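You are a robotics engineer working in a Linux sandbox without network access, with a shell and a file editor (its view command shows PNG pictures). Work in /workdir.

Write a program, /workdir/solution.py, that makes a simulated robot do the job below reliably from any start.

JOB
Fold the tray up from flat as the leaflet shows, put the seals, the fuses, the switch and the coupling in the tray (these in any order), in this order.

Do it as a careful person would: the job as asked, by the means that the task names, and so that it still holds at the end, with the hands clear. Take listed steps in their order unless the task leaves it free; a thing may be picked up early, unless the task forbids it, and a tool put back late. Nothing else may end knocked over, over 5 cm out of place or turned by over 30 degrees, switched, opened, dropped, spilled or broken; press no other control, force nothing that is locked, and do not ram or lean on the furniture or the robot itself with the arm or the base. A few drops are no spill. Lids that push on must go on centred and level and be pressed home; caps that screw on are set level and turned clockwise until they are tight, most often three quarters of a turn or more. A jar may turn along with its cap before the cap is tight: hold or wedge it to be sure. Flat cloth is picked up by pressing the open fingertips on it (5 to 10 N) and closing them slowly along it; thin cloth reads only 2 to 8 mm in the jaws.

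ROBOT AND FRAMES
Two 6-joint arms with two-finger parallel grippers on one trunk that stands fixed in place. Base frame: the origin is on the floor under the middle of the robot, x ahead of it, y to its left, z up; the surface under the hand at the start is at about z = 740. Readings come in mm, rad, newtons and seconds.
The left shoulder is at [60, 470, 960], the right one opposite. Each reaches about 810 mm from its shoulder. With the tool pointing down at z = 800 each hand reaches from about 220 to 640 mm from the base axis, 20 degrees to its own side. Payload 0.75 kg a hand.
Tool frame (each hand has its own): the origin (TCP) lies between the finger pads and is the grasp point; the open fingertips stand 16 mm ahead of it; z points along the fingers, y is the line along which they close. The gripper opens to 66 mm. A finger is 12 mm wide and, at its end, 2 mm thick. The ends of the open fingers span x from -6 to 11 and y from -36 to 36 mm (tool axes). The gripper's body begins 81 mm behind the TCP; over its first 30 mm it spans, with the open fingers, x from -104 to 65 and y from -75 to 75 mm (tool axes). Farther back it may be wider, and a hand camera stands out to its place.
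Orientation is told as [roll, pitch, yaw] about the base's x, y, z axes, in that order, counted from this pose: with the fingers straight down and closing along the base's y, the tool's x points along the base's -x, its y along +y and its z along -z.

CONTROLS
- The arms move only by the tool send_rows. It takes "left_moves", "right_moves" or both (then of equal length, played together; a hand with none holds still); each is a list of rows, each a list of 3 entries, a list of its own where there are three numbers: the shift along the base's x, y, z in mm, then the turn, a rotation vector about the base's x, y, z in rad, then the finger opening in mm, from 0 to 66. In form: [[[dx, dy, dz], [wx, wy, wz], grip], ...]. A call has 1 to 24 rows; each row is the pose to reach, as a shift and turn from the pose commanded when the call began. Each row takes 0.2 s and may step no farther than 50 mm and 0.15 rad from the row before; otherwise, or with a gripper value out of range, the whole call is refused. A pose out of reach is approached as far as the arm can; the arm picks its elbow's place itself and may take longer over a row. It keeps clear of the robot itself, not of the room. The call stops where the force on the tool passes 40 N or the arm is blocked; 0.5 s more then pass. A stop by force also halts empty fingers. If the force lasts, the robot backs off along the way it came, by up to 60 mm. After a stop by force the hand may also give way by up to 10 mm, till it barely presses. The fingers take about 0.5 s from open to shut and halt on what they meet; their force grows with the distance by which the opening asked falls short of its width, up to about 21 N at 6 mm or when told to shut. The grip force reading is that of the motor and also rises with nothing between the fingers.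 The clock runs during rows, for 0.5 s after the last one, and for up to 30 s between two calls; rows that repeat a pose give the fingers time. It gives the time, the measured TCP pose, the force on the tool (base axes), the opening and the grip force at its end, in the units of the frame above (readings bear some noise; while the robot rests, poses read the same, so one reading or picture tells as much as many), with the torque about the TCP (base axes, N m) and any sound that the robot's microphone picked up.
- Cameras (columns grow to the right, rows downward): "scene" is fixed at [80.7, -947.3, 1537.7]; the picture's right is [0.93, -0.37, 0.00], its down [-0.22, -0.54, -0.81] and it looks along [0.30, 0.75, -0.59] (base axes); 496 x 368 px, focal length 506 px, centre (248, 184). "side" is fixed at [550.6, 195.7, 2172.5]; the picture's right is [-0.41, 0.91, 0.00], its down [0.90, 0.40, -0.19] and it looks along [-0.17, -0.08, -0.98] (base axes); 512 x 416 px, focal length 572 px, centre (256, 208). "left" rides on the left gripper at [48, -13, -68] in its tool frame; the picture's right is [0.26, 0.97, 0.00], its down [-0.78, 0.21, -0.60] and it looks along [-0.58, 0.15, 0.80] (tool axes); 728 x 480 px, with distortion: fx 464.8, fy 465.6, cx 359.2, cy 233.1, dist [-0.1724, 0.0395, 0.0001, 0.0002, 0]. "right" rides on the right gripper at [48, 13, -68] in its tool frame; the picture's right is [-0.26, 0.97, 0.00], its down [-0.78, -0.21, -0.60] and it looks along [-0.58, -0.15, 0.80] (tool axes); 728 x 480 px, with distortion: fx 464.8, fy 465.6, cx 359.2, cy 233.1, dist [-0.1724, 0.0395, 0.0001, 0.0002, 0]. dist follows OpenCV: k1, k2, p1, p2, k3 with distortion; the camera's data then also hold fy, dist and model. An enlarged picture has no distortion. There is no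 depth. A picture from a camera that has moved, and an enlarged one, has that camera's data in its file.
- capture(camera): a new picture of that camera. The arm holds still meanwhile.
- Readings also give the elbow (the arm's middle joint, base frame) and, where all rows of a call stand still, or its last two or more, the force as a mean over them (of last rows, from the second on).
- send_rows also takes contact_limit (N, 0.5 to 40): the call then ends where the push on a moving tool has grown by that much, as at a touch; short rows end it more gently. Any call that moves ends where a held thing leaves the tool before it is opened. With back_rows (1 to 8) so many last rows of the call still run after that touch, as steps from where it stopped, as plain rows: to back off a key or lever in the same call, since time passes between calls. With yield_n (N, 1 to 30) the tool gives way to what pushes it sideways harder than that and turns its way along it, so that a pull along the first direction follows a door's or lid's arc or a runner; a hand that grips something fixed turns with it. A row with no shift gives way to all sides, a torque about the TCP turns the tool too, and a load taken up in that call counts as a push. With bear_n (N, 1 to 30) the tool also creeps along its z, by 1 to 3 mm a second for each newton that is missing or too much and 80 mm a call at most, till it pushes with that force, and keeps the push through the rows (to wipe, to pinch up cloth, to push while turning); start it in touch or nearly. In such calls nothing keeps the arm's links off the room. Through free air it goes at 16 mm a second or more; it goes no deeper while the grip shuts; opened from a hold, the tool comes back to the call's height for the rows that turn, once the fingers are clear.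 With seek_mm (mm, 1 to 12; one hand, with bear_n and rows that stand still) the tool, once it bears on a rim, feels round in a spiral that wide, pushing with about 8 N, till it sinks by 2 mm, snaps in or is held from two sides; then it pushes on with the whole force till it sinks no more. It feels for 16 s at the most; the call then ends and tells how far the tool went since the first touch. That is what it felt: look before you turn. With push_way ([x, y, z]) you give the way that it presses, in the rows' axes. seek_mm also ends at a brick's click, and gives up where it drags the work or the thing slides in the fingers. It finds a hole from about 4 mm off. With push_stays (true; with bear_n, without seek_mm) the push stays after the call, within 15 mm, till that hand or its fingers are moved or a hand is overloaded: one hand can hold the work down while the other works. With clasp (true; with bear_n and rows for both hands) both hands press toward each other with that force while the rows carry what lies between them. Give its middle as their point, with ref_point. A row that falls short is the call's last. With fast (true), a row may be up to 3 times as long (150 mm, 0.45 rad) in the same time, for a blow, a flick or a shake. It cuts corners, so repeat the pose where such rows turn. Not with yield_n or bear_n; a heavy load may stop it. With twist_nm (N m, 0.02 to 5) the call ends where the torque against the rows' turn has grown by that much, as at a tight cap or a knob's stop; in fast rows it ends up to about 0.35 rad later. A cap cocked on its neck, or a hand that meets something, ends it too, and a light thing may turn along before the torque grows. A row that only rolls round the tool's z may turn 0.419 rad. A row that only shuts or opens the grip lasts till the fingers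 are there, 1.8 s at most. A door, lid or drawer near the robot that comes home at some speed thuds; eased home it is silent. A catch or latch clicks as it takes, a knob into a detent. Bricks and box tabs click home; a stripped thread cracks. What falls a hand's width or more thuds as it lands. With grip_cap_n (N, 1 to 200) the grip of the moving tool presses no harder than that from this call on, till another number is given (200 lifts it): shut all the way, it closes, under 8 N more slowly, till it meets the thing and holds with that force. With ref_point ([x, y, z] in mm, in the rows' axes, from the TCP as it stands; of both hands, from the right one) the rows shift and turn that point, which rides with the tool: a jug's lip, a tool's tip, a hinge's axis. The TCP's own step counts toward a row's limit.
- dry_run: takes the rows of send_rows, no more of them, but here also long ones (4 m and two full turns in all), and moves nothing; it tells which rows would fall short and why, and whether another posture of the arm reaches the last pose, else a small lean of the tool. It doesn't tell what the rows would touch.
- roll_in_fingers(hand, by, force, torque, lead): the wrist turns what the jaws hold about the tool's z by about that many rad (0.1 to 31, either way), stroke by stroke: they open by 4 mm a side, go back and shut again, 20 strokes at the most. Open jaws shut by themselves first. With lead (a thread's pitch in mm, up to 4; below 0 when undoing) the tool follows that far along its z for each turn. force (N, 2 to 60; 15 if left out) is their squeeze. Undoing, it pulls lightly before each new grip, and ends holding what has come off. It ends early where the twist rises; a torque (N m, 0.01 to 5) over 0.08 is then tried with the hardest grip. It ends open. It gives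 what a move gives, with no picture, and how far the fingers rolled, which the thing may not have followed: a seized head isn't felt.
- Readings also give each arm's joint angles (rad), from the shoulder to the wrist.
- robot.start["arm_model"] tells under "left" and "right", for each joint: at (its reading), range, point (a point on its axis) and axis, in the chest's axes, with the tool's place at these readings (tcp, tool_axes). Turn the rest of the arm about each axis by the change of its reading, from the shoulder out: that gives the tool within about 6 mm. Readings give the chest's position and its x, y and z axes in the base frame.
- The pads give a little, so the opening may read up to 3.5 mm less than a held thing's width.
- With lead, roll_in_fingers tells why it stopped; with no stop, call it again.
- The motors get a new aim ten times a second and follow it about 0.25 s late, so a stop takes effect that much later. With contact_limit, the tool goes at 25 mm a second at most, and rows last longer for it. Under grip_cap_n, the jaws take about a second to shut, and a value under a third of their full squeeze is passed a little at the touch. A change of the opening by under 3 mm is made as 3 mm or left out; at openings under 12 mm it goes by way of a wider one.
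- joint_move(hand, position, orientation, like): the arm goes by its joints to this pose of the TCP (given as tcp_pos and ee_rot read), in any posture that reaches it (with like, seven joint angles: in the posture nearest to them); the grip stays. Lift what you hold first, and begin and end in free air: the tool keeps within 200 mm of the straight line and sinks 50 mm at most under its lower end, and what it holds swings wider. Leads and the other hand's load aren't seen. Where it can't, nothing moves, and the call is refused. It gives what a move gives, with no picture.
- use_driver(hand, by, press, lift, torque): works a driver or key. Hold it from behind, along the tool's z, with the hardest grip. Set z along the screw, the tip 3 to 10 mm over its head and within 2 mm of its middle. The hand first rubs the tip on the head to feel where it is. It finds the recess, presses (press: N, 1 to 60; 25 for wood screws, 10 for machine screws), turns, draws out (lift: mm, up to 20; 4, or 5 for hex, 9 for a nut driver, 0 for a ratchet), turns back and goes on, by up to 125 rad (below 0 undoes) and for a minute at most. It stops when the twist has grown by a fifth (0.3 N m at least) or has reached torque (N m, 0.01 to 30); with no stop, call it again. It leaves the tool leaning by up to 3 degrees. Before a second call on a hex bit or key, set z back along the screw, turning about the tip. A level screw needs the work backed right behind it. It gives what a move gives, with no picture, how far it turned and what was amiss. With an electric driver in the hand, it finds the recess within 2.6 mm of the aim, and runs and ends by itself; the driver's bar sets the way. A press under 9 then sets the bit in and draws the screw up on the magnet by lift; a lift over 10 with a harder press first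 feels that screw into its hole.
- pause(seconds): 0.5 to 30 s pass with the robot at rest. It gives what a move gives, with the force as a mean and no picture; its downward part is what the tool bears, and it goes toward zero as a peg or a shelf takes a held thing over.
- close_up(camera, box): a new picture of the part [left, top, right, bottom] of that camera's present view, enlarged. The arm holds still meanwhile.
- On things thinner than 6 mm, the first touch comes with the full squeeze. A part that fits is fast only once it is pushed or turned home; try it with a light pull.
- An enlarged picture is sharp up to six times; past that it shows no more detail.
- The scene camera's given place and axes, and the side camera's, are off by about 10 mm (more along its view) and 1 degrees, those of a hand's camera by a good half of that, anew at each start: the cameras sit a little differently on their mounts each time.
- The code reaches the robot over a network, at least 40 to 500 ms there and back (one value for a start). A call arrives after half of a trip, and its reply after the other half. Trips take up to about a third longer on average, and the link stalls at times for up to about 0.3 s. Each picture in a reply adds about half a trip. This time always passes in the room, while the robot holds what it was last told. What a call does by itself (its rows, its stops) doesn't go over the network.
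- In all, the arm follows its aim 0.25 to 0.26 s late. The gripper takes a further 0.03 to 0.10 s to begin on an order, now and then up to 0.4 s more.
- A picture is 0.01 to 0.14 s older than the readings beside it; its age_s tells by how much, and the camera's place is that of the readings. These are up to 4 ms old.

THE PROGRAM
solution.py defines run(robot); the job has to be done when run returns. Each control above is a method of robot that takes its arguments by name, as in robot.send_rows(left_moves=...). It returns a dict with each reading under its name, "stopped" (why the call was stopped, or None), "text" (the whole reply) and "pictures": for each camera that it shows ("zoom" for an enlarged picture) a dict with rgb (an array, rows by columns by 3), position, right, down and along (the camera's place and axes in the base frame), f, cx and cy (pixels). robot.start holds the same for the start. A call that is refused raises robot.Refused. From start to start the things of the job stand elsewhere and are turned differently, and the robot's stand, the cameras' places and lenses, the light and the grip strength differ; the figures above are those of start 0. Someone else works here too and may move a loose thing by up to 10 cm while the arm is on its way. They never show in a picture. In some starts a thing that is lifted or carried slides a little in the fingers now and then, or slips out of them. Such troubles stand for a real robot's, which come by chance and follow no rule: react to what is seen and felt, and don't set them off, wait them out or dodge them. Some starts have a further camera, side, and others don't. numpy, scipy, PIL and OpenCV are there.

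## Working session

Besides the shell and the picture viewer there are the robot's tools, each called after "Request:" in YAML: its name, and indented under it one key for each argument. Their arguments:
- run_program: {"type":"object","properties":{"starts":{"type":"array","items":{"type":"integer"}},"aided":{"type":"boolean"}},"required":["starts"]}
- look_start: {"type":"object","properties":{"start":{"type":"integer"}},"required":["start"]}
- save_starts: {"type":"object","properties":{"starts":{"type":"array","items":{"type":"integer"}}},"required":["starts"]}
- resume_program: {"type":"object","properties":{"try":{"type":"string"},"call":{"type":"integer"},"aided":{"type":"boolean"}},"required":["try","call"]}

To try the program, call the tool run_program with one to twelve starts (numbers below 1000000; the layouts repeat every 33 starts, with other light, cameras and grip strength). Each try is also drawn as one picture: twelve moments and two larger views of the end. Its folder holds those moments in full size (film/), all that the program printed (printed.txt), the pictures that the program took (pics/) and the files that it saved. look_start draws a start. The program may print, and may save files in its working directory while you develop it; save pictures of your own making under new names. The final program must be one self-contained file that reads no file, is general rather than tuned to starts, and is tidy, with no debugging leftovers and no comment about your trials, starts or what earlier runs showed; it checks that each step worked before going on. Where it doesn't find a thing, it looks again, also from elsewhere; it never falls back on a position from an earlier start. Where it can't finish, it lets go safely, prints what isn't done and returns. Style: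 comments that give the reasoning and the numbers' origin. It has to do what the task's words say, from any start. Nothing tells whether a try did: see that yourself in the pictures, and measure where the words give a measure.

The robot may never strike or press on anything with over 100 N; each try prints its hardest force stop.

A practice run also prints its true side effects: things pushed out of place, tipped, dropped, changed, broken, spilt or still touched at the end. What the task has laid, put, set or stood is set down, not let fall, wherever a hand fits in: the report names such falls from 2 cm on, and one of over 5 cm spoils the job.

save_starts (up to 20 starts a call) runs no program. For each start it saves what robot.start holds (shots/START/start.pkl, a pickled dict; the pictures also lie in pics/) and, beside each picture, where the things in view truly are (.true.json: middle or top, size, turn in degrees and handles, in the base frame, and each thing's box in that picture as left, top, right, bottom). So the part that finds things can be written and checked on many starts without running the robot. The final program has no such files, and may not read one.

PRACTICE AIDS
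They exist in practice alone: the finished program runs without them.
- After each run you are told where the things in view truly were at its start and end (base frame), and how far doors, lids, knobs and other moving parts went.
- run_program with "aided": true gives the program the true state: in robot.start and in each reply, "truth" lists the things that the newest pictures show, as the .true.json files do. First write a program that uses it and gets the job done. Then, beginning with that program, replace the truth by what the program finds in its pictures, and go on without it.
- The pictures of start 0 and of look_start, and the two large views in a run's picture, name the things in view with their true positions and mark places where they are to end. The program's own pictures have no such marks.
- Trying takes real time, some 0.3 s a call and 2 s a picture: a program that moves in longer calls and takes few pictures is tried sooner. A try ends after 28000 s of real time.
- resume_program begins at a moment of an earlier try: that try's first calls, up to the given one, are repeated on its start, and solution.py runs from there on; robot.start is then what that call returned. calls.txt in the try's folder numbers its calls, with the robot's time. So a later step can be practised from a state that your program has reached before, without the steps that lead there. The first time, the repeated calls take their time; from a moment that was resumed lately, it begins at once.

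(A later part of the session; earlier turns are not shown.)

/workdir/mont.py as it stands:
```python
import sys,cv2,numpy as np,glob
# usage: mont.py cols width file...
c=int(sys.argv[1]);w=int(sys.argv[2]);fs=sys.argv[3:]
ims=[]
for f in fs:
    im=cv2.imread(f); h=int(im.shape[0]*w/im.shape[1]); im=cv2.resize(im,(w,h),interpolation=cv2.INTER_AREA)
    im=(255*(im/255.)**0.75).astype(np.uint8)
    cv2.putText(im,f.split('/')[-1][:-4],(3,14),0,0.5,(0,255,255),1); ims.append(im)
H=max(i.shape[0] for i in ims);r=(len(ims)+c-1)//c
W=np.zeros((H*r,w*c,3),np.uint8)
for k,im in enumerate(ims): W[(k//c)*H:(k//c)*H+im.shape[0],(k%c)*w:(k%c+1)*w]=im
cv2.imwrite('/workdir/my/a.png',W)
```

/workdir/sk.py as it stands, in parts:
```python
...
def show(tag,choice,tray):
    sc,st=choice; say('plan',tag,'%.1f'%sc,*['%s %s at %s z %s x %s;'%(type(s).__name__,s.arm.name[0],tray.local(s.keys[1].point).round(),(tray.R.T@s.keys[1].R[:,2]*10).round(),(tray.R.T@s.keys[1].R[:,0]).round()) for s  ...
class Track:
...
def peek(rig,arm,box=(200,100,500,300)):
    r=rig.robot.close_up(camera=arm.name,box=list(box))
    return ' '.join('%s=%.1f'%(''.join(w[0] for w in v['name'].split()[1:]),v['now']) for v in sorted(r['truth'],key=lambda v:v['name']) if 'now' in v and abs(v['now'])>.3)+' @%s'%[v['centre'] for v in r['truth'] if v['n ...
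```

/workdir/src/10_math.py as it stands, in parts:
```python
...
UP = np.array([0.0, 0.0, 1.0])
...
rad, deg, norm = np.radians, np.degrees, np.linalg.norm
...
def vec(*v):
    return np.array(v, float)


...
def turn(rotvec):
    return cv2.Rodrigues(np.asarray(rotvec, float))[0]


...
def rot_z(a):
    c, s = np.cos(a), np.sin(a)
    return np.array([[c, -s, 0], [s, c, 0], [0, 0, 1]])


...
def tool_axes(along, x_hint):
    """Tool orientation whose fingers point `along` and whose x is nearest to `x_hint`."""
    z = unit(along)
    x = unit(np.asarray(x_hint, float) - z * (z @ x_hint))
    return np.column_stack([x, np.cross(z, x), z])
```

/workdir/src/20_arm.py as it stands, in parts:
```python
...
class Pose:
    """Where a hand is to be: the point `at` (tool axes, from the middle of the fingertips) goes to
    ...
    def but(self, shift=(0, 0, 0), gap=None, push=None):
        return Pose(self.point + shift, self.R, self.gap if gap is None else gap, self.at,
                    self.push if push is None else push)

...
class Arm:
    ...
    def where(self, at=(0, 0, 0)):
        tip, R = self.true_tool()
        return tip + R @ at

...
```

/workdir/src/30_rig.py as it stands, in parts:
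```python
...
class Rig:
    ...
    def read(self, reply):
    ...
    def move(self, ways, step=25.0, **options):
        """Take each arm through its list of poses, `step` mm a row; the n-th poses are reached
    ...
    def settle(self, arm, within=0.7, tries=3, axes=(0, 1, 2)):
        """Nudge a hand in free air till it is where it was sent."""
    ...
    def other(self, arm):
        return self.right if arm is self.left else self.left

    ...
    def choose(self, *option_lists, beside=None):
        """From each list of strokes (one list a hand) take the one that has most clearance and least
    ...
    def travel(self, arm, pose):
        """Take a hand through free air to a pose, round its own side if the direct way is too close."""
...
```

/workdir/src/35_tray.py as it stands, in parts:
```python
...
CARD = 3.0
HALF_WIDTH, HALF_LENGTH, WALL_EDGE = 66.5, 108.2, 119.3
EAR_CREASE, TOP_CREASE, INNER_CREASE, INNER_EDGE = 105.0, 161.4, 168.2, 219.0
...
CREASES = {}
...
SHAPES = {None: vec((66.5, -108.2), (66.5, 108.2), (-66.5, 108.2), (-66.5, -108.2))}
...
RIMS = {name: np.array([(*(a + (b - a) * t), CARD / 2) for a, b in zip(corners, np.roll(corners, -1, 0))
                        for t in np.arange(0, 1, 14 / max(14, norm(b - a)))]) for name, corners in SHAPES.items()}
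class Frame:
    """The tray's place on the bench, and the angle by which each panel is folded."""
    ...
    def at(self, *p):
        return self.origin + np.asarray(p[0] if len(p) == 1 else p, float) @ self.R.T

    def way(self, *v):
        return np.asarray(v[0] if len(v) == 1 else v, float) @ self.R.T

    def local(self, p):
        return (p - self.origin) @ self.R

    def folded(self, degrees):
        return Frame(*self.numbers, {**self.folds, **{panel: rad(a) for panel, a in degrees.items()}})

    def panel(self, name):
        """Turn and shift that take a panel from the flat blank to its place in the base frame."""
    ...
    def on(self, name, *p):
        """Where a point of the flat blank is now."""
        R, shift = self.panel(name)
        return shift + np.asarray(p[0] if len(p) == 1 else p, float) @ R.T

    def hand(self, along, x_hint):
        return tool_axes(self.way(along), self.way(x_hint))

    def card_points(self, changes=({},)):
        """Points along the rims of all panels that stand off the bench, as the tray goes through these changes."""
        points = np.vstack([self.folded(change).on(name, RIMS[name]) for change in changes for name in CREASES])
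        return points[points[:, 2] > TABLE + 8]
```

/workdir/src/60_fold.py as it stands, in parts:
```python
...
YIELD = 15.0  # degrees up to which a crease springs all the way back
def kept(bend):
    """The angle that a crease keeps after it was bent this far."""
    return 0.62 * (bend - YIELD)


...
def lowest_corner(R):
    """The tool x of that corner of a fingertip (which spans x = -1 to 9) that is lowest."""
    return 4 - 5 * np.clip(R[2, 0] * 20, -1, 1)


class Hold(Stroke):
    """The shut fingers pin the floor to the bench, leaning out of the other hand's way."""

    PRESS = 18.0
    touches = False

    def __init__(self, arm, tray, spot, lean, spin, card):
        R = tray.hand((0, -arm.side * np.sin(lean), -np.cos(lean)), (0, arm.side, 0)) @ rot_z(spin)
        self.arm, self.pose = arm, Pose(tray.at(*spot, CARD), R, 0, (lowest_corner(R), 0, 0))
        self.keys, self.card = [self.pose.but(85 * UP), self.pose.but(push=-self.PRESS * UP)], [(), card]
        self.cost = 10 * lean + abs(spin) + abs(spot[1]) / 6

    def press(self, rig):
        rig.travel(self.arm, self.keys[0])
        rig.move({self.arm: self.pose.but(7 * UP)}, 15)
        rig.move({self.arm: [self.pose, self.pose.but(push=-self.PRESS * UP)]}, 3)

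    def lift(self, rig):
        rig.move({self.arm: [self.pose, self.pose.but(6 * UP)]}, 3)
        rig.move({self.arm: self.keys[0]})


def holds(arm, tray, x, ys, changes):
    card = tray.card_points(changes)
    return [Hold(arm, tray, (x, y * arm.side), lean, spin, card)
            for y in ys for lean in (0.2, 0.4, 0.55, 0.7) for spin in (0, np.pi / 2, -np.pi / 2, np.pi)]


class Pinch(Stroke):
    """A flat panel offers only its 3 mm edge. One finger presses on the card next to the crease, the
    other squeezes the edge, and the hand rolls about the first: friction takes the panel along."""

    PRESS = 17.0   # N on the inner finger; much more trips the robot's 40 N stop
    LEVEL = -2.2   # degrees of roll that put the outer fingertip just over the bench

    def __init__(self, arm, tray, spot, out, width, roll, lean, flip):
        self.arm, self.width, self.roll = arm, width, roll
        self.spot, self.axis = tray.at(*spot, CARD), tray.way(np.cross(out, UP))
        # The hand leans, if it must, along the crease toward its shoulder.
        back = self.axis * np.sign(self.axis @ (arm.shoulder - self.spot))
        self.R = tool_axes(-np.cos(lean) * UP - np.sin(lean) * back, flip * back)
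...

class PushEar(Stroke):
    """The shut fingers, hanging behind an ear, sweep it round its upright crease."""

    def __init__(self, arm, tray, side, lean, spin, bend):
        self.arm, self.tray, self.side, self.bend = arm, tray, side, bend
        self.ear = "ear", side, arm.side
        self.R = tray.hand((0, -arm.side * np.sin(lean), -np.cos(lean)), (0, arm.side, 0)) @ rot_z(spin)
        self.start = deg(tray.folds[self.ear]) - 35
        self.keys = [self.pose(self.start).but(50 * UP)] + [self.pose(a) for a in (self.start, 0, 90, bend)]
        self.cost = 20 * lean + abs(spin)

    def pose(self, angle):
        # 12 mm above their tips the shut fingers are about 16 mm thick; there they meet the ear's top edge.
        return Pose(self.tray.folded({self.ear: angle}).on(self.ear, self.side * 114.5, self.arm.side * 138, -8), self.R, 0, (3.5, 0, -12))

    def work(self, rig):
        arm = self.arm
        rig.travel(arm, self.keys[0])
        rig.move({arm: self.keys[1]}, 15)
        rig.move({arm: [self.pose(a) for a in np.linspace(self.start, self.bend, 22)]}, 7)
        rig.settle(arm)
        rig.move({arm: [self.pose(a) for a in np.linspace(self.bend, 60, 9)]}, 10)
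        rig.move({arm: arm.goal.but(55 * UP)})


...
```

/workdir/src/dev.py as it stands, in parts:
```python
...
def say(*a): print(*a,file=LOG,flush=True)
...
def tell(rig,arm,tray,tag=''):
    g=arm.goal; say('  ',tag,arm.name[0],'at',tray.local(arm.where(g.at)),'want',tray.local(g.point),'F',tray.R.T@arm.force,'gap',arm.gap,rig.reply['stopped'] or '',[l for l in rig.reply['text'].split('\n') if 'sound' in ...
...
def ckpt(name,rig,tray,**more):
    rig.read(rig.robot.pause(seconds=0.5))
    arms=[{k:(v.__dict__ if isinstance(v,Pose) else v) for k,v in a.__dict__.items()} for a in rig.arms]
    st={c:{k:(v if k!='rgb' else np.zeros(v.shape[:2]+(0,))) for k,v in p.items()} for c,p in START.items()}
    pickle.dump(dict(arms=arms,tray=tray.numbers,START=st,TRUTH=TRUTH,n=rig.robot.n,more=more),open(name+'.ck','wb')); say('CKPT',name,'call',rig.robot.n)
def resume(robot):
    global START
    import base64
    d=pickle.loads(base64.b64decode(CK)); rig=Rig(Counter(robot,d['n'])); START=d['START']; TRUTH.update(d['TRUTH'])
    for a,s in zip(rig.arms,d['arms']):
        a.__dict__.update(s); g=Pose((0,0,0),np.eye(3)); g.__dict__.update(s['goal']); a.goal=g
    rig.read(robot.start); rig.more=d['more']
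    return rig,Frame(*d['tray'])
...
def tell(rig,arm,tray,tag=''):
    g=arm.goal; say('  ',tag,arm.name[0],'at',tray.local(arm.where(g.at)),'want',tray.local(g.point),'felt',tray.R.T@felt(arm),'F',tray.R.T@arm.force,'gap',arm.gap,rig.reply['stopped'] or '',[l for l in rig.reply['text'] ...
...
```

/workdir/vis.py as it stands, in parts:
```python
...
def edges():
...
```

```bash
cd /workdir; cat e.py; cat src/dev.py; cat sk.py; cat b.sh last.sh; cat mock.py
```

```text
def run(robot):
    rig,tray=resume(robot); L,R=rig.arms; now=Track(rig,tray); tray=now('start')
    def both(f): return max((rig.choose(*f(a,rig.other(a))) for a in rig.arms),key=lambda c:c[0])
    for side in (1,-1):
        a,b=show('lift',both(lambda a,b:(wall_pinches(a,tray,side),wall_pushes(b,tray,side,4.5,65))),tray); lift_wall(rig,a,b); tray=now('lifted')
    ckpt('lifted',rig,tray,off=now.off)
    for side in (1,-1):
        if 'MOCK' in globals() or tray.folds['wall',side]<.1: tray=tray.folded({('wall',side):26})
        w,h=show('push',both(lambda a,b:(wall_pushes(a,tray,side,deg(tray.folds['wall',side]),160),holds(b,tray,-12*side,(10,30,50),[{('wall',side):a} for a in(90,125,160)]))),tray)
        h.press(rig); tell(rig,h.arm,tray,'hold'); w.approach(rig); w.push(rig); h.lift(rig); tray=now('wall')
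        tray=tray.folded({('wall',side):88})
    ckpt('walls',rig,tray,off=now.off)
import pickle
np.set_printoptions(precision=1,suppress=True,linewidth=170)
LOG=open('log.txt','w')
def say(*a): print(*a,file=LOG,flush=True)
TRUTH={}
def truth_of(r):
    for t in r.get('truth',[]) or []: TRUTH[t['name']]=t
def true_tray():
    t=TRUTH; c=t['tray']['centre']; return Frame(c[0],c[1],wrap(rad(t['tray']['yaw']+90),np.pi))
def zoom(rig,c,P,half):
    v=View(START[c],rig,c); u,w=v.pixels(P); k=half*v.data['f']/((P-v.place)@v.axes[:,2]); H,W=v.rgb.shape[:2]
    r=rig.robot.close_up(camera=c,box=[int(x) for x in(max(0,u-k*W/H),max(0,w-k),min(W,u+k*W/H),min(H,w+k))]); truth_of(r); return r
def angles(rig,tray,tag='',cam='side',half=220,P=(0,0,20)):
    old=dict(TRUTH); r=zoom(rig,cam,tray.at(*P),half); t={x['name']:x for x in r['truth']}
    tt=TRUTH['tray']; say('   ##',tag,'t%.0f'%rig.reply['t'],tt['centre'],tt['yaw'],tt.get('tilt'),' '.join('%s=%.1f'%(''.join(w[0] for w in n.split()[1:]),v['now']) for n,v in sorted(t.items()) if 'now' in v and abs(v['now'])>.4))
def tell(rig,arm,tray,tag=''):
    g=arm.goal; say('  ',tag,arm.name[0],'at',tray.local(arm.where(g.at)),'want',tray.local(g.point),'F',tray.R.T@arm.force,'gap',arm.gap,rig.reply['stopped'] or '',[l for l in rig.reply['text'].split('\n') if 'sound' in l or 'click' in l] or '')
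def leaning(az,tilt,roll=0):
    "fingers lean by tilt toward azimuth az; hand camera underneath/behind at roll 0"
    return rot_z(az)@rot_y(-tilt)@FINGERS_DOWN@rot_z(roll)
def boot(robot):
    global START
    robot=Counter(robot,0); START=robot.start['pictures']; truth_of(robot.start); rig=Rig(robot); tray=true_tray()
    for arm in rig.arms: rig.jump(arm,Pose((310,330*arm.side,930),leaning(-.5*arm.side,0),66))
    S=[]
    for arm in rig.arms:
        s=arm.side
        for az,tilt,roll,h in((1.0,.1,.6,150),(1.5,.45,0,110),(.3,.3,-.8,130),(1.0,.5,0,90),(1.2,0,-.4,120)):
            R=leaning(-az*s,tilt,roll*s); d=R@vec(-.3,0,.95); p=tray.at(0,s*110,0)+d*h/d[2]; p[0]=max(p[0],290)
            rig.move({arm:Pose(p,R,66)},30); sg=Sighting(rig.look(arm.name)); ok=sg.fit_camera(tray)
            if ok: S.append(sg)
            else: say('no fit')
        rig.move({arm:Pose((310,330*s,900),leaning(-.5*s,0),66)},30)
    tray,rms=calibrate(rig,S,tray); say('cal',tray.numbers*(1,1,57.3),rms,true_tray().numbers*(1,1,57.3))
    for arm in rig.arms: say(arm.errors/ERROR_SIZES); rig.resync(arm,arm.aim,66)
    return rig,tray

class Counter:
    def __init__(s,r,n): s.r=r; s.n=n; s.start=r.start; s.Refused=r.Refused
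    def __getattr__(s,k):
        f=getattr(s.r,k)
        def g(**kw):
            s.n+=1; r=f(**kw); truth_of(r)
            if r.get('stopped'): say('   !! STOP call',s.n,k,r['stopped'])
            for l in r['text'].split('\n'):
                if 'sound' in l or 'click' in l or 'short' in l: say('   !! call',s.n,l[:200])
            return r
        return g
def ckpt(name,rig,tray,**more):
    rig.read(rig.robot.pause(seconds=0.5))
    arms=[{k:(v.__dict__ if isinstance(v,Pose) else v) for k,v in a.__dict__.items()} for a in rig.arms]
    st={c:{k:(v if k!='rgb' else np.zeros(v.shape[:2]+(0,))) for k,v in p.items()} for c,p in START.items()}
    pickle.dump(dict(arms=arms,tray=tray.numbers,START=st,TRUTH=TRUTH,n=rig.robot.n,more=more),open(name+'.ck','wb')); say('CKPT',name,'call',rig.robot.n)
def resume(robot):
    global START
    import base64
    d=pickle.loads(base64.b64decode(CK)); rig=Rig(Counter(robot,d['n'])); START=d['START']; TRUTH.update(d['TRUTH'])
    for a,s in zip(rig.arms,d['arms']):
        a.__dict__.update(s); g=Pose((0,0,0),np.eye(3)); g.__dict__.update(s['goal']); a.goal=g
    rig.read(robot.start); rig.more=d['more']
    return rig,Frame(*d['tray'])
def felt(arm):
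    "force that the hand puts on things, from how far the joints lie behind their aims"
    q=arm.q; lo,hi=arm.slack(q); tau=(arm.aim-q-(lo+hi)/2)*STIFFNESS; w=1/((hi-lo)/2*STIFFNESS)
    pts=np.array([p+R@(arm.goal.at+TIP*UP) for p,R in map(arm.forward,q+np.vstack([np.zeros(6),1e-5*np.eye(6)]))]); J=(pts[1:]-pts[0])/1e-5
    return np.linalg.lstsq(J*w[:,None],tau*w,rcond=None)[0]
def tell(rig,arm,tray,tag=''):
    g=arm.goal; say('  ',tag,arm.name[0],'at',tray.local(arm.where(g.at)),'want',tray.local(g.point),'felt',tray.R.T@felt(arm),'F',tray.R.T@arm.force,'gap',arm.gap,rig.reply['stopped'] or '',[l for l in rig.reply['text'].split('\n') if 'sound' in l or 'click' in l] or '')
def relocate(rig,tray,arms=None):
    S=[]
    for arm in arms or rig.arms:
        s=arm.side; R=leaning(-1.3*s,.35,0); d=R@vec(-.3,0,.95); p=tray.at(0,s*100,0)+d*120/d[2]
        rig.move({arm:Pose(p,R,66)},30); sg=Sighting(rig.look(arm.name))
        if sg.fit_camera(tray): S.append(sg)
        else: say('no fit')
        rig.move({arm:arm.goal.but((0,s*100,0))},30)
    f=least_squares(lambda x:np.concatenate([s.pose_miss(Frame(*x),s.view.arm.errors) for s in S]),tray.numbers,x_scale=[1,1,.01])
    say('relocated',f.x*(1,1,57.3),np.sqrt(np.mean(f.fun**2))); return Frame(*f.x)

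def handzoom(rig,arm,P,half):
    "close-up by a hand camera round the point P"
    pic=dict(START[arm.name]); p,R=arm.forward(arm.q); v=rig.look(arm.name); u,w=v.pixels(P); k=half*v.data['f']/((P-v.place)@v.axes[:,2])
    r=rig.robot.close_up(camera=arm.name,box=[int(x) for x in(max(0,u-k*1.5),max(0,w-k),min(728,u+k*1.5),min(480,w+k))]); return r
def true_folds(tray):
    f={}
    for s,a in((1,'back'),(-1,'front')):
        f['wall',s]=TRUTH.get(f'tray {a} wall',{}).get('now',0)
        for e,b in((1,'left'),(-1,'right')):
            f['ear',s,e]=TRUTH.get(f'tray {b} {a} ear',{}).get('now',0)
            for k,n in(('outer','outer wall'),('top','wall top'),('inner','inner wall')): f[k,e]=TRUTH.get(f'tray {b} {n}',{}).get('now',0)
    return tray.folded(f)
def clr(rig,arm,poses,tag=''):
    o=[a for a in rig.arms if a is not arm][0]; ob=arm_balls(o,o.goal_q,o.goal.gap); m=[]
    for p in poses:
        q=arm.joints_for(p)
        if q is None: say('UNREACHABLE',tag,p.tip); continue
        b=arm_balls(arm,q,p.gap); c,r=b
        m.append([ball_gap(b,ob),(c[6:,2]-r[6:]).min()-TABLE,(np.hypot(np.maximum(c[:,0]-182,0),np.maximum(c[:,2]-835,0))-r).min(),norm(c[15]-arm.shoulder)*-1,q[4]*100])
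    say('   clr',tag,'other/table/deck/reach/q4',np.min(m,0))

def show(tag,choice,tray):
    sc,st=choice; say('plan',tag,'%.1f'%sc,*['%s %s at %s z %s x %s;'%(type(s).__name__,s.arm.name[0],tray.local(s.keys[1].point).round(),(tray.R.T@s.keys[1].R[:,2]*10).round(),(tray.R.T@s.keys[1].R[:,0]).round()) for s in st or []]); return st
class Track:
    "tray from truth, in the arms' gauge"
    def __init__(s,rig,tray): s.rig=rig; s.off=tray.numbers-true_tray().numbers
    def __call__(s,tag=''):
        away={a:rest_pose(a) for a in s.rig.arms if not a.goal.push.any() and a.goal.point[2]<900}
        for a,p in away.items(): s.rig.travel(a,p)
        t=true_tray(); angles(s.rig,t,tag,'side',250); return true_folds(Frame(*true_tray().numbers+s.off))
def tips(p,tray):
    a=p.arm; f=lambda s:tray.local(a.where((lowest_corner(p.R),s*p.outer*a.gap/2,0)))
    return 'gap %.1f in %s out %s felt %s'%(a.gap,f(-1),f(1),tray.R.T@felt(a))
def peek(rig,arm,box=(200,100,500,300)):
    r=rig.robot.close_up(camera=arm.name,box=list(box))
    return ' '.join('%s=%.1f'%(''.join(w[0] for w in v['name'].split()[1:]),v['now']) for v in sorted(r['truth'],key=lambda v:v['name']) if 'now' in v and abs(v['now'])>.3)+' @%s'%[v['centre'] for v in r['truth'] if v['name']=='tray']
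# usage: sh b.sh [checkpoint file]  -> solution.py = src + dev + e.py
cd /workdir; cat src/[0-9]*.py src/dev.py sk.py e.py > solution.py
if [ -n "$1" ]; then echo "CK='$(base64 -w0 $1)'" >> solution.py; fi
python3 -m py_compile solution.py
cd /workdir; d=$(ls -d runs/*/ | tail -1); echo $d; cat $d/log.txt
"""Kinematic stand-in, only to check reach and syntax of solution.py offline. usage: mock.py [start]"""
import sys,os,runpy,pickle,base64,numpy as np,time
os.makedirs('/tmp/mk',exist_ok=True); os.chdir('/tmp/mk')
G=runpy.run_path('/workdir/solution.py'); g=G['run'].__globals__
from scipy.spatial.transform import Rotation as Rot
class M:
    class Refused(Exception): pass
    def __init__(s):
        s.st=pickle.load(open('/workdir/shots/%s/start.pkl'%(sys.argv[1] if len(sys.argv)>1 else 28),'rb')); s.arms={h:g['Arm'](h) for h in('left','right')}; s.t=0; s.n=0
        s.P={h:(np.array(s.st[h+'_tcp_pos']),Rot.from_euler('xyz',s.st[h+'_ee_rot']).as_matrix()@g['FINGERS_DOWN']) for h in s.arms}; s.g={h:66 for h in s.arms}
        if 'CK' in g:
            d=pickle.loads(base64.b64decode(g['CK']))
            for h,a in zip(s.arms,d['arms']): s.P[h]=s.arms[h].forward(a['aim'])
        s.start=s.rep(); s.start['pictures']=s.st['pictures']
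        import glob,json
        s.start['truth']=[t for f in glob.glob('/workdir/shots/%s/pics/*.true.json'%(sys.argv[1] if len(sys.argv)>1 else 28)) for t in json.load(open(f))['things']]
    def rep(s):
        r=dict(stopped=None,text='',t=s.t,truth=[]); s.n+=1
        for h,(p,R) in s.P.items():
            q=s.arms[h].inverse(p,R)
            r.update({h+'_tcp_pos':p.tolist(),h+'_ee_rot':Rot.from_matrix(R@g['FINGERS_DOWN']).as_euler('xyz').tolist(),h+'_joint angles':np.insert(q,2,0).tolist(),h+'_finger_gap':s.g[h],h+'_finger_force':0,h+'_wrist_force':[0,0,0],h+'_torque':[0,0,0]})
        return r
    def send_rows(s,**k):
        for h in s.arms:
            rows=k.get(h+'_moves')
            if rows:
                pp,RR=np.zeros(3),np.eye(3)
                for d,w,gap in rows:
                    R=g['turn'](w)
                    assert np.linalg.norm(d-pp)<=50 and np.linalg.norm(g['rotvec'](R@RR.T))<=.15 and 0<=gap<=66,'row refused'
                    pp,RR=np.array(d),R
                s.P[h]=(s.P[h][0]+pp,RR@s.P[h][1]); s.g[h]=58 if gap==0 else gap; n=len(rows)
        s.t+=.2*n+.8; return s.rep()
    def joint_move(s,hand,position,orientation,like=None): s.P[hand]=(np.array(position),Rot.from_euler('xyz',orientation).as_matrix()@g['FINGERS_DOWN']); return s.rep()
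    def dry_run(s,**k): return dict(text="fine")
    def pause(s,seconds): return s.rep()
    def capture(s,camera): r=s.rep(); r['pictures']=s.st['pictures']; return r
    def close_up(s,camera,box): r=s.rep(); r['pictures']={'zoom':s.st['pictures'][camera]}; return r
g['MOCK']=True
m=M(); G['run'](m); print('mock ok: calls',m.n,'t %.0f'%m.t)
```

Request:
resume_program:
  try: "020_start1"
  call: 25
  aided: true

```text
start 1: the program ran to its end; ended at 241 s after 98 calls; force stops 0; side effects: none; picture: runs/037_start1/film.png
truly, at the start (base frame, mm): tray middle [364.0, 57.0, 741.0], turned -104.0 degrees; seals middle [418.0, 363.0, 751.0], turned 13.0 degrees; tray inside top [368.0, 56.0, 743.0], turned -104.0 degrees; fuses middle [250.0, -288.0, 750.0], turned 38.0 degrees; switch middle [518.0, 319.0, 752.0], turned -18.0 degrees; coupling middle [505.0, -98.0, 755.0], turned 72.0 degrees; tray right outer wall middle [330.0, -74.0, 741.0], turned to 0.0 degrees (shut 90.0, open 0.0); tray right wall top middle [323.0, -103.0, 741.0], turned to 0.0 degrees (shut 90.0, open 0.0); tray right inner wall middle [316.0, -132.0, 741.0], turned to 0.0 degrees (shut 90.0, open 0.0); tray right back ear middle [420.0, -96.0, 741.0], turned to 0.0 degrees (shut 90.0, open 0.0); tray right front ear middle [242.0, -51.0, 741.0], turned to 0.0 degrees (shut 90.0, open 0.0); tray back wall middle [454.0, 34.0, 741.0], turned to 0.0 degrees (shut 90.0, open 0.0); tray left front ear middle [308.0, 210.0, 741.0], turned to 0.0 degrees (shut 90.0, open 0.0); tray front wall middle [273.0, 80.0, 741.0], turned to 0.0 degrees (shut 90.0, open 0.0); tray left wall top middle [404.0, 216.0, 741.0], turned to 0.0 degrees (shut 90.0, open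 0.0); tray left outer wall middle [397.0, 187.0, 741.0], turned to 0.0 degrees (shut 90.0, open 0.0)
truly, at the end (base frame, mm): tray middle [359.0, 60.0, 741.0], turned -108.0 degrees; seals middle [418.0, 363.0, 751.0], turned 13.0 degrees; tray inside top [363.0, 58.0, 743.0], turned -108.0 degrees; fuses middle [250.0, -288.0, 750.0], turned 38.0 degrees; switch middle [518.0, 319.0, 752.0], turned -18.0 degrees; coupling middle [505.0, -98.0, 755.0], turned 72.0 degrees; tray left front ear middle [315.0, 216.0, 742.0], turned to 0.0 degrees (shut 90.0, open 0.0); tray left inner wall middle [420.0, 244.0, 742.0], turned to -0.0 degrees (shut 90.0, open 0.0); tray left wall top middle [411.0, 216.0, 742.0], turned to -0.0 degrees (shut 90.0, open 0.0); tray left outer wall middle [402.0, 188.0, 742.0], turned to 0.0 degrees (shut 90.0, open 0.0); tray right inner wall middle [298.0, -125.0, 742.0], turned to -0.0 degrees (shut 90.0, open 0.0); tray right wall top middle [307.0, -97.0, 742.0], turned to -0.0 degrees (shut 90.0, open 0.0); tray front wall middle [271.0, 89.0, 742.0], turned to 0.4 degrees (shut 90.0, open 0.0); tray left back ear middle [489.0, 158.0, 742.0], turned to 0.0 degrees (shut 90.0, open 0.0); tray right back ear middle [404.0, -97.0, 742.0], turned to 0.0 degrees (shut 90.0, open 0.0); tray right outer wall middle [317.0, -68.0, 742.0], turned to 0.1 degrees (shut 90.0, open 0.0)
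truly, parts that move: tray right outer wall turns from 90 (shut) to 0 (open) degrees: 0 at the start, 0 to 0.1 on the way, 0.1 at the end; tray right wall top turns from 90 (shut) to 0 (open) degrees: 0 at the start, 0 to 0 on the way, -0 at the end; tray right inner wall turns from 90 (shut) to 0 (open) degrees: 0 at the start, 0 to 0 on the way, -0 at the end; tray right back ear turns from 90 (shut) to 0 (open) degrees: 0 at the start, 0 to 0 on the way, 0 at the end; tray right front ear turns from 90 (shut) to 0 (open) degrees: 0 at the start, 0 to 0 on the way, 0 at the end; tray back wall turns from 90 (shut) to 0 (open) degrees: 0 at the start, 0 to 5 on the way, 0.1 at the end; tray left front ear turns from 90 (shut) to 0 (open) degrees: 0 at the start, 0 to 0 on the way, 0 at the end; tray front wall turns from 90 (shut) to 0 (open) degrees: 0 at the start, 0 to 5.1 on the way, 0.4 at the end
```

```bash
cd /workdir; sh last.sh
```

```text
runs/037_start1/
   ## start t43 [364.0, 57.0, 741.0] -104.0 0 
plan lift 2.3 Pinch l at [58. 35.  3.] z [ -0.  -3. -10.] x [ 0. -1.  0.]; PushWall r at [119. -45.   4.] z [-2.  5. -9.] x [0. 1. 0.];
    bit left 58.0 6.9
    lifted 57.0 bw=5.0 @[[364.0, 57.0, 741.0]]
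    under  @[[351.0, 64.0, 742.0]]
   in r at [104.2 -38.7   5.1] want [119.3 -45.    4.1] felt [-3.5 -3.2  5.3] F [7.2 4.7 1.7] gap 50.5  
   up r at [ 87.2 -41.5  44.5] want [ 96.9 -45.   44.7] felt [-0.2  0.7 -0.9] F [11.  15.3 -7. ] gap 49.9  
    reached 65.14946376851971
   ## lifted t91 [354.0, 62.0, 741.0] -106.0 0 
plan lift -17.8 Pinch r at [-58. -35.   3.] z [  0.   1. -10.] x [ 0. -1. -0.]; PushWall l at [-119.   92.    4.] z [ 2. -5. -9.] x [-0. -1.  0.];
    bit right 60.4 8.0
    lifted 60.3 fw=4.9 @[[354.0, 62.0, 741.0]]
    under fw=4.9 @[[358.0, 59.0, 741.0]]
   in l at [-112.2   92.6    6.6] want [-119.3   92.     4.1] felt [-3.5  7.8 17.4] F [-5.2 -0.1 -8.4] gap 49.8  
   up l at [-91.   93.   49.7] want [-96.9  92.   44.7] felt [-4.6  4.6  8.2] F [-1.5 -1.4 -7.5] gap 48.9  
    reached 63.77322209421062
   ## lifted t139 [358.0, 59.0, 741.0] -108.0 0 
CKPT lifted call 82
plan push 4.1 PushWall r at [115. -92.  23.] z [-2.  3. -9.] x [0. 1. 0.]; Hold l at [-12.  10.   3.] z [  0.  -2. -10.] x [ 1.  0. -0.];
   hold l at [-14.3   9.2   4.2] want [-12.  10.   3.] felt [ -0.3   0.4 -21.5] F [-4.7  3.9 32.5] gap 0.1  
   in r at [ 95.1 -89.1  17.9] want [114.6 -92.   23.3] felt [-0.8  0.3  3.2] F [2.4 2.1 0.5] gap 51.3  
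   up r at [ 25.2 -94.5  16.2] want [ 31.1 -92.   23.7] felt [ 0.   3.8 -4.7] F [0.4 2.1 5.3] gap 51.3  
    reached 165.33089033628164
   ## wall t198 [359.0, 58.0, 741.0] -108.0 0 
plan push 4.4 PushWall l at [-115.   70.   23.] z [  2.  -1. -10.] x [-0. -1.  0.]; Hold r at [ 12. -10.   3.] z [ 0.  5. -9.] x [-1. -0. -0.];
   hold r at [11.6 -8.8  3.9] want [ 12. -10.   3.] felt [  0.2   0.6 -23.8] F [-0.6 -1.7 28.2] gap 0.0  
   in l at [-104.    70.9   29.2] want [-114.6   70.    23.3] felt [  5.5  -3.  -12.1] F [-7.7  4.8  5.3] gap 50.5  
   up l at [-31.   73.   21.2] want [-31.1  70.   23.7] felt [ 1.  -1.1  0.8] F [-10.2   4.1   4.5] gap 50.5  
    reached 162.64503977588453
   ## wall t240 [359.0, 60.0, 741.0] -108.0 0 
CKPT walls call 123
```

```bash
cd /workdir; ls runs/037_start1/pics | head -30; python3 mont.py 2 760 $(ls runs/037_start1/pics/*zoom*.png | sed -n '2,3p;5,6p')
```

```text
036_zoom.json
036_zoom.png
053_zoom.json
053_zoom.png
056_zoom.json
056_zoom.png
068_zoom.json
068_zoom.png
088_zoom.json
088_zoom.png
091_zoom.json
091_zoom.png
102_zoom.json
102_zoom.png
131_zoom.json
131_zoom.png
153_zoom.json
153_zoom.png
```

View /workdir/my/a.png

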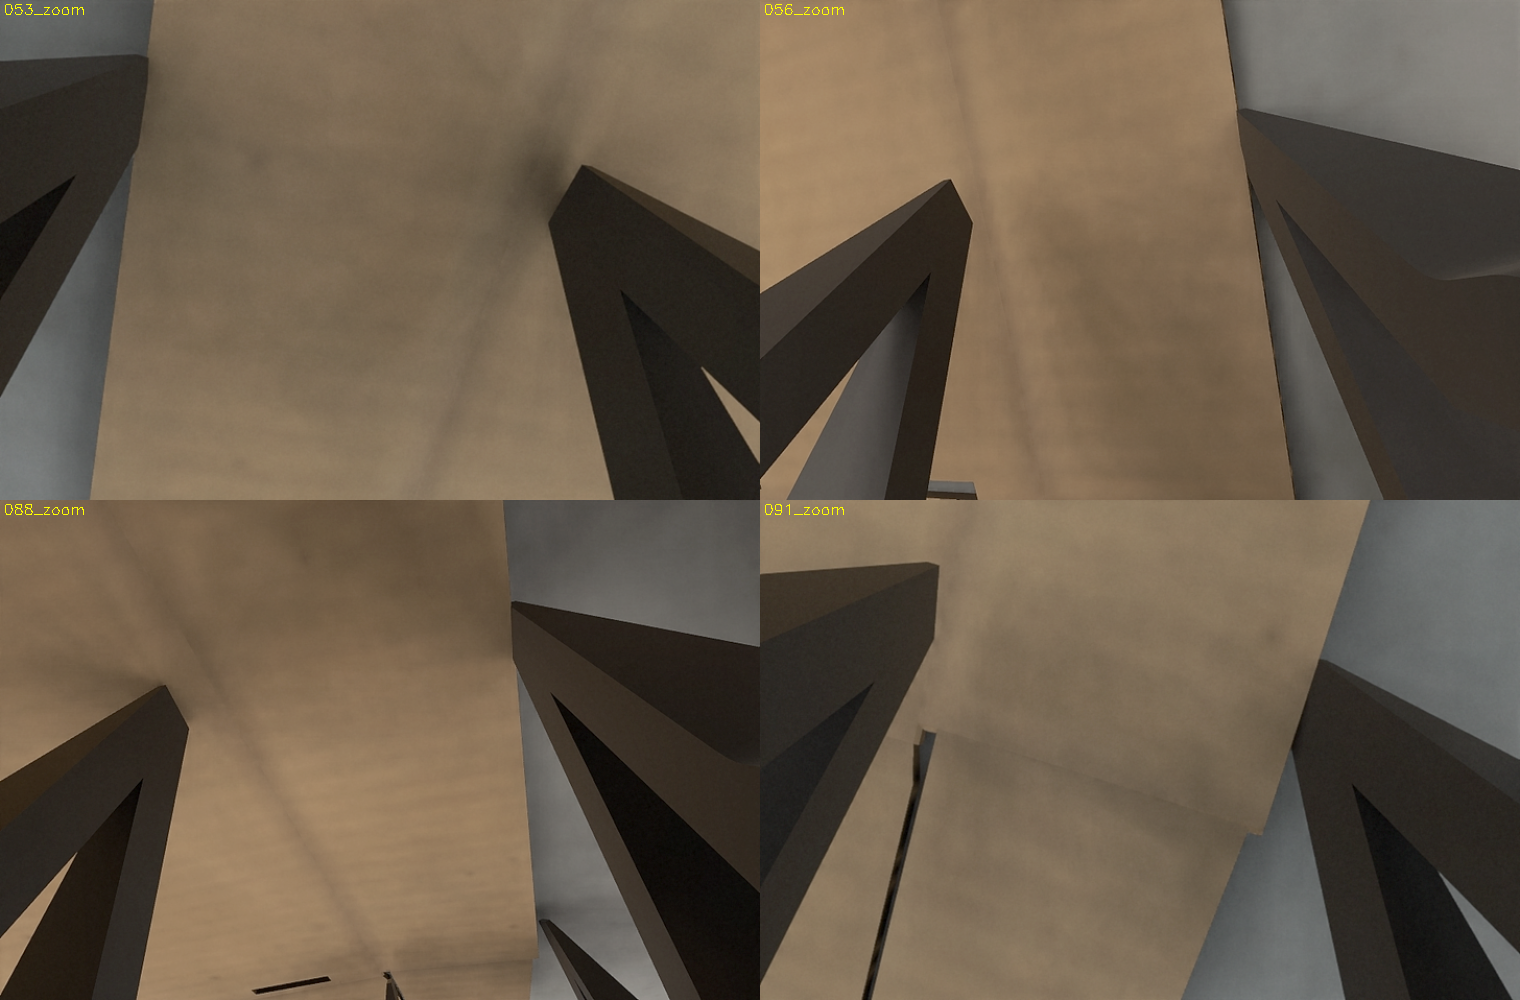

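```bash
cd /workdir
python3 - <<'E'
s=open('src/60_fold.py').read()
a=s.index('class Hold(Stroke)'); b=s.index('class PushEar(Stroke)')
new='''class Hold(Stroke):
    """The shut fingers pin a flat panel to the bench, leaning out of the other hand's way."""

    PRESS = 18.0  # N; with the joints' friction on top, much more trips the robot's 40 N stop
    touches = False

    def __init__(self, arm, tray, spot, lean, spin, card):
        R = tray.hand((0, -arm.side * np.sin(lean), -np.cos(lean)), (0, arm.side, 0)) @ rot_z(spin)
        self.arm, self.pose = arm, Pose(tray.at(*spot, CARD), R, 0, (lowest_corner(R), 0, 0))
        self.keys, self.card = [self.pose.but(85 * UP), self.pose.but(push=-self.PRESS * UP)], [(), card]
        self.cost = 10 * lean + abs(spin) + abs(spot[1]) / 6 * (abs(spot[1]) < HALF_LENGTH)

    def press(self, rig):
        rig.travel(self.arm, self.keys[0])
        rig.move({self.arm: self.pose.but(7 * UP)}, 15)
        rig.move({self.arm: [self.pose, self.keys[1]]}, 3)

    def lift(self, rig):
        rig.move({self.arm: [self.pose, self.pose.but(6 * UP)]}, 3)
        rig.move({self.arm: self.keys[0]})


def holds(arm, tray, spots, card):
    return [Hold(arm, tray, spot, lean, spin, card)
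            for spot in spots for lean in (0.2, 0.4, 0.55, 0.7) for spin in (0, np.pi / 2, -np.pi / 2, np.pi)]


class StartEar(Stroke):
    """The flat blank offers only its 3 mm edge. One finger presses next to an ear's crease, the other
    squeezes the ear's end, and the hand rolls about the first: friction takes the ear along."""

    PRESS, SQUEEZE = 17.0, 5.0  # N; the ear needs 0.7 N, and a harder squeeze pops the soft pad off the edge
    LEVEL, ROLL = -2.2, 32.0    # degrees; the first puts the outer fingertip just over the bench
    WIDTH = 62.5

    def __init__(self, arm, tray, side, lean, flip):
        self.arm, self.ear = arm, ("ear", side, arm.side)
        self.spot, self.axis = tray.at(88 * side, EAR_CREASE * arm.side, CARD), tray.way(arm.side, 0, 0)
        # The hand leans, if it must, along the crease toward its shoulder.
        back = self.axis * np.sign(self.axis @ (arm.shoulder - self.spot))
        self.R = tool_axes(-np.cos(lean) * UP - np.sin(lean) * back, flip * back)
        self.outer = np.sign(self.R[:, 1] @ tray.way(0, arm.side, 0))
        self.keys = [self.pose(self.LEVEL).but(80 * UP)] + [self.pose(a, self.PRESS) for a in np.linspace(self.LEVEL, self.ROLL, 4)]
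        self.cost = 20 * abs(lean)

    def pose(self, roll, press=0.0, gap=66, span=66):
        return Pose(self.spot, turn(self.axis * rad(roll)) @ self.R, gap,
                    (lowest_corner(self.R), -self.outer * span / 2, 0), -press * UP)

    def work(self, rig):
        arm, roll = self.arm, self.LEVEL
        rig.travel(arm, self.keys[0])
        rig.move({arm: self.pose(roll).but(8 * UP)})
        rig.settle(arm, 1.0, axes=(0, 1))
        rig.move({arm: [self.pose(roll), self.keys[1]]}, 3)
        rig.move({arm: [self.pose(roll, self.PRESS, 0, self.WIDTH)] * 6}, grip_cap_n=self.SQUEEZE)
        while roll < self.ROLL and arm.gap > self.WIDTH - 14:
            roll = min(roll + 12, self.ROLL)
            rig.move({arm: self.pose(roll, self.PRESS, 0, self.WIDTH)}, 6)
        # Open and roll back before rising, or the outer finger hooks the ear.
        rig.move({arm: [self.pose(roll, 0, 0, arm.gap), self.pose(roll, 0, 66, arm.gap).but(3 * UP)]}, 8)
        rig.move({arm: [self.pose(roll).but(3 * UP), self.pose(self.LEVEL).but(5 * UP)]}, 12)
        rig.move({arm: self.keys[0]})


def ear_starts(arm, tray, side):
    return [StartEar(arm, tray, side, lean, flip) for lean in (0, 0.15, -0.15, 0.3, -0.3, 0.45) for flip in (1, -1)]


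def dragging(tray, goal):
    """The motion, as a turn and a shift for t from 0 to 1, that slides the tray to another place."""
    def motion(t):
        now = Frame(*tray.numbers + t * (goal.numbers - tray.numbers))
        R = now.R @ tray.R.T
        return R, now.origin - R @ tray.origin
    return motion


def tipping(tray, panel, angle):
    """The motion that tips the tray about a panel's crease while that panel lies still."""
    _, crease, out = CREASES[panel]

    def motion(t):
        R = turn(tray.way(np.cross(UP, out)) * rad(angle * t))
        return R, tray.at(crease) - R @ tray.at(crease)
    return motion


class Grip(Stroke):
    """The jaws take hold of the card and move the tray."""

    def __init__(self, arm, pose, width, squeeze, motion, card):
        self.arm, self.pose, self.width, self.squeeze, self.motion = arm, pose, width, squeeze, motion
        self.keys = [pose.but(70 * UP)] + [self.moved(t, pose.gap) for t in np.linspace(0, 1, 4)]
        self.card = [()] + [card @ R.T + shift for R, shift in map(motion, np.linspace(0, 1, 4))]

    def moved(self, t, gap=0):
        R, shift = self.motion(t)
        return Pose(R @ self.pose.point + shift, R @ self.pose.R, gap, self.pose.at)

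    def holds(self):
        return self.width - 4 < self.arm.gap < self.width + 4

    def take(self, rig):
        arm = self.arm
        rig.travel(arm, self.keys[0])
        rig.move({arm: self.pose.but(20 * UP)})
        rig.settle(arm, 1.0)
        rig.move({arm: self.pose}, 4)
        rig.settle(arm, 1.0)
        rig.move({arm: [self.moved(0)] * 7}, grip_cap_n=min(5, self.squeeze))
        rig.move({arm: [self.moved(0)] * 2}, grip_cap_n=self.squeeze)
        return self.holds()

    def carry(self, rig, start, end):
        rig.move({self.arm: [self.moved(t) for t in np.linspace(start, end, 9)[1:]]}, 10)

    def let_go(self, rig):
        open_ = self.arm.goal.but(gap=self.pose.gap)
        rig.move({self.arm: [open_] * 3})
        rig.move({self.arm: open_.but(70 * UP)}, 15)


def gripping(arm, tray, lean, flip):
    """Tool axes for jaws that close across the tray, leaning toward their own end of it."""
    return tray.hand((0, -arm.side * np.sin(lean), -np.cos(lean)), (0, flip * arm.side, 0))


def ear_grips(arm, tray, side, motion):
    """A started ear stands clear of the end wall beside it, so the jaws can take it by its two side edges."""
    grips, card = [], tray.card_points()
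    for lean, flip in itertools.product((0, 0.15, 0.3, -0.15), (1, -1)):
        R = gripping(arm, tray, lean, flip)
        pose = Pose(tray.at(92.5 * side, (130 + 15 * lean) * arm.side, CARD + 1), R, 62, (lowest_corner(R), 0, 0))
        grips.append(Grip(arm, pose, 45, 11, motion, card))
        grips[-1].cost = 20 * abs(lean)
    return grips


def wall_grips(arm, tray, side, motion):
    grips, card = [], tray.card_points()
    for y, lean, flip in itertools.product((45, 80), (0.1, 0.3, 0.5, 0.7), (1, -1)):
        pose = Pose(tray.on(("wall", side), side * (WALL_EDGE - 9), y * arm.side, CARD / 2), gripping(arm, tray, lean, flip), 30, (4, 0, -8))
        grips.append(Grip(arm, pose, 2, 15, motion, card))
        grips[-1].cost = 10 * lean + y / 20
    return grips


def drag(rig, grip):
    if grip.take(rig):
        grip.carry(rig, 0, 1)
    say('    dragged', grip.arm.gap)
    grip.let_go(rig)


def tip_up(rig, grip, hold):
    """A crease is too stiff to be bent by friction on a flat panel's edge. So one hand pins the panel and
    the other tips the rest of the tray up: that gives the crease a set, and the panel stands off the bench."""
    if grip.take(rig):
        say('    took', grip.arm.gap)
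        hold.press(rig)
        grip.carry(rig, 0, 1)
        say('    tipped', grip.arm.gap, peek(rig, hold.arm, (0, 0, 728, 480)))
        grip.carry(rig, 1, 0.4)
        hold.lift(rig)
        grip.carry(rig, 0.4, 0)
    grip.let_go(rig)


class PushWall(Stroke):
    """One open finger, slanted like a ramp, takes a long wall round its crease."""

    RAMP, GAP, DEPTH = 0.2, 50.0, 11.0
    FORCE, PRELOAD = 4.0, 3.0  # N: what bends the crease, and the push toward it that keeps the edge on the ramp

    def __init__(self, arm, tray, side, y, lean, flip, bend):
        self.arm, self.tray, self.side, self.y, self.bend = arm, tray, side, y, bend
        self.wall = "wall", side
        self.start = deg(tray.folds[self.wall])
        self.R = turn(tray.way(0, side * self.RAMP, 0)) @ gripping(arm, tray, lean, flip)
        self.finger = vec(lowest_corner(self.R), np.sign(self.R[:, 1] @ tray.way(side, 0, 0)) * self.GAP / 2, 0)
        angles = np.linspace(self.start, bend, 4)
        self.keys = [self.pose(self.start, 9).but(75 * UP)] + [self.pose(a) for a in angles]
        self.card = [()] + [tray.card_points([{self.wall: a}]) for a in angles]
        self.cost = 10 * lean + abs(y) / 12

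    def pose(self, angle, off=0.0):
        tray = self.tray.folded({self.wall: angle})
        R = tray.panel(self.wall)[0]
        load = 0 if off else np.clip((angle - self.start) / YIELD, 0, 1)
        push = load * (self.FORCE * R[:, 2] - self.PRELOAD * np.clip((70 - angle) / 30, 0, 1) * self.side * R[:, 0])
        if angle < 90 - deg(self.RAMP):
            # The wall's edge rides on the finger's face, above the tip,
            depth = min(self.DEPTH + 8 * load * np.clip((75 - angle) / 25, 0, 1), (WALL_EDGE - HALF_WIDTH) * np.sin(rad(angle)) - 2)
            return Pose(tray.on(self.wall, self.side * (WALL_EDGE + off), self.y, 0), self.R, self.GAP, self.finger - depth * UP, push)
        # and later the tip bears on the wall's back.
        return Pose(tray.on(self.wall, self.side * (WALL_EDGE - self.DEPTH), self.y, -off), self.R, self.GAP, self.finger, push)

    def reached(self):
        x, _, z = self.tray.local(self.arm.where(self.finger)) - (self.side * HALF_WIDTH, 0, CARD / 2)
        return deg(np.arctan2(z, self.side * x) + CARD / 2 / np.hypot(x, z))

    def work(self, rig):
        arm = self.arm
        rig.travel(arm, self.keys[0])
        rig.move({arm: self.pose(self.start, 9)}, 15)
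        rig.move({arm: [self.pose(a) for a in np.arange(self.start, 50, 4)]}, 4)
        tell(rig, arm, self.tray, 'in ' + peek(rig, arm, (0, 0, 728, 480)))
        rig.move({arm: [self.pose(a) for a in np.arange(50, self.bend - 8, 4)]}, 4)
        tell(rig, arm, self.tray, 'up')
        aim = self.bend - 8
        for _ in range(4):
            aim += np.clip(self.bend - self.reached(), 2, 12)
            rig.move({arm: self.pose(aim)}, 3)
            if self.reached() > self.bend - 1.5:
                break
        say('    reached', self.reached(), peek(rig, arm, (0, 0, 728, 480)))
        rest = kept(self.bend) - 8
        rig.move({arm: [self.pose(a, 0.1) for a in np.arange(self.bend - 10, rest, -10)] + [self.pose(rest, 12)]}, 10)
        rig.move({arm: arm.goal.but(60 * UP)})


def wall_pushes(arm, tray, side, bend):
    return [PushWall(arm, tray, side, y * arm.side, lean, flip, bend)
            for y in (45, 70, 92) for lean in (0.1, 0.3, 0.5) for flip in (1, -1)]


'''
open('src/60_fold.py','w').write(s[:a]+new+s[b:])
E
cat > e.py <<'E'
def run(robot):
    rig,tray=resume(robot); L,R=rig.arms; now=Track(rig,tray); tray=now('start')
    def both(f): return max((rig.choose(*f(a,rig.other(a))) for a in rig.arms),key=lambda c:c[0])
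    s,=show('ear',rig.choose(ear_starts(L,tray,-1)),tray); s.work(rig); tray=now('ear')
    goal=Frame(375,40,0)
    g,=show('drag',rig.choose(ear_grips(L,tray,-1,dragging(tray,goal))),tray); drag(rig,g); tray=now('dragged')
    if 'MOCK' in globals(): tray=goal
    say(tray.numbers*(1,1,57.3))
    ckpt('dragged',rig,tray,off=now.off)
    m=tipping(tray,('wall',1),48); card=np.vstack([np.vstack([tray.on(n,RIMS[n]) for n in SHAPES if n is None or n[:2] not in(('wall',1),('ear',1))])@Rm.T+sh for Rm,sh in map(m,(.5,1))]); card=card[card[:,2]>748]
    g,h=show('tip',rig.choose(ear_grips(L,tray,-1,m),holds(R,tray,[(88,y) for y in(10,-20,-50)],card)),tray); tip_up(rig,g,h); tray=now('tipped')
    ckpt('tipped',rig,tray,off=now.off)
E
sh b.sh runs/020_start1/cal.ck && python3 mock.py 1 && cat /tmp/mk/log.txt
```

```text
mock ok: calls 39 t 60
   ## start t2 [364.0, 57.0, 741.0] -104.0 0 
plan ear 20.0 StartEar l at [-88. 105.   3.] z [ -0.  -0. -10.] x [-1.  0.  0.];
   ## ear t28 [364.0, 57.0, 741.0] -104.0 0 
plan drag 20.0 Grip l at [-92. 130.   4.] z [  0.   0. -10.] x [0. 1. 0.];
    dragged 58
   ## dragged t45 [364.0, 57.0, 741.0] -104.0 0 
[375.  40.   0.]
CKPT dragged call 53
plan tip 9.7 Grip l at [-92. 130.   4.] z [  0.   0. -10.] x [0. 1. 0.]; Hold r at [ 88. -20.   3.] z [ 0.  6. -8.] x [ 0. -1. -1.];
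   ## tipped t60 [364.0, 57.0, 741.0] -104.0 0 
CKPT tipped call 63
```

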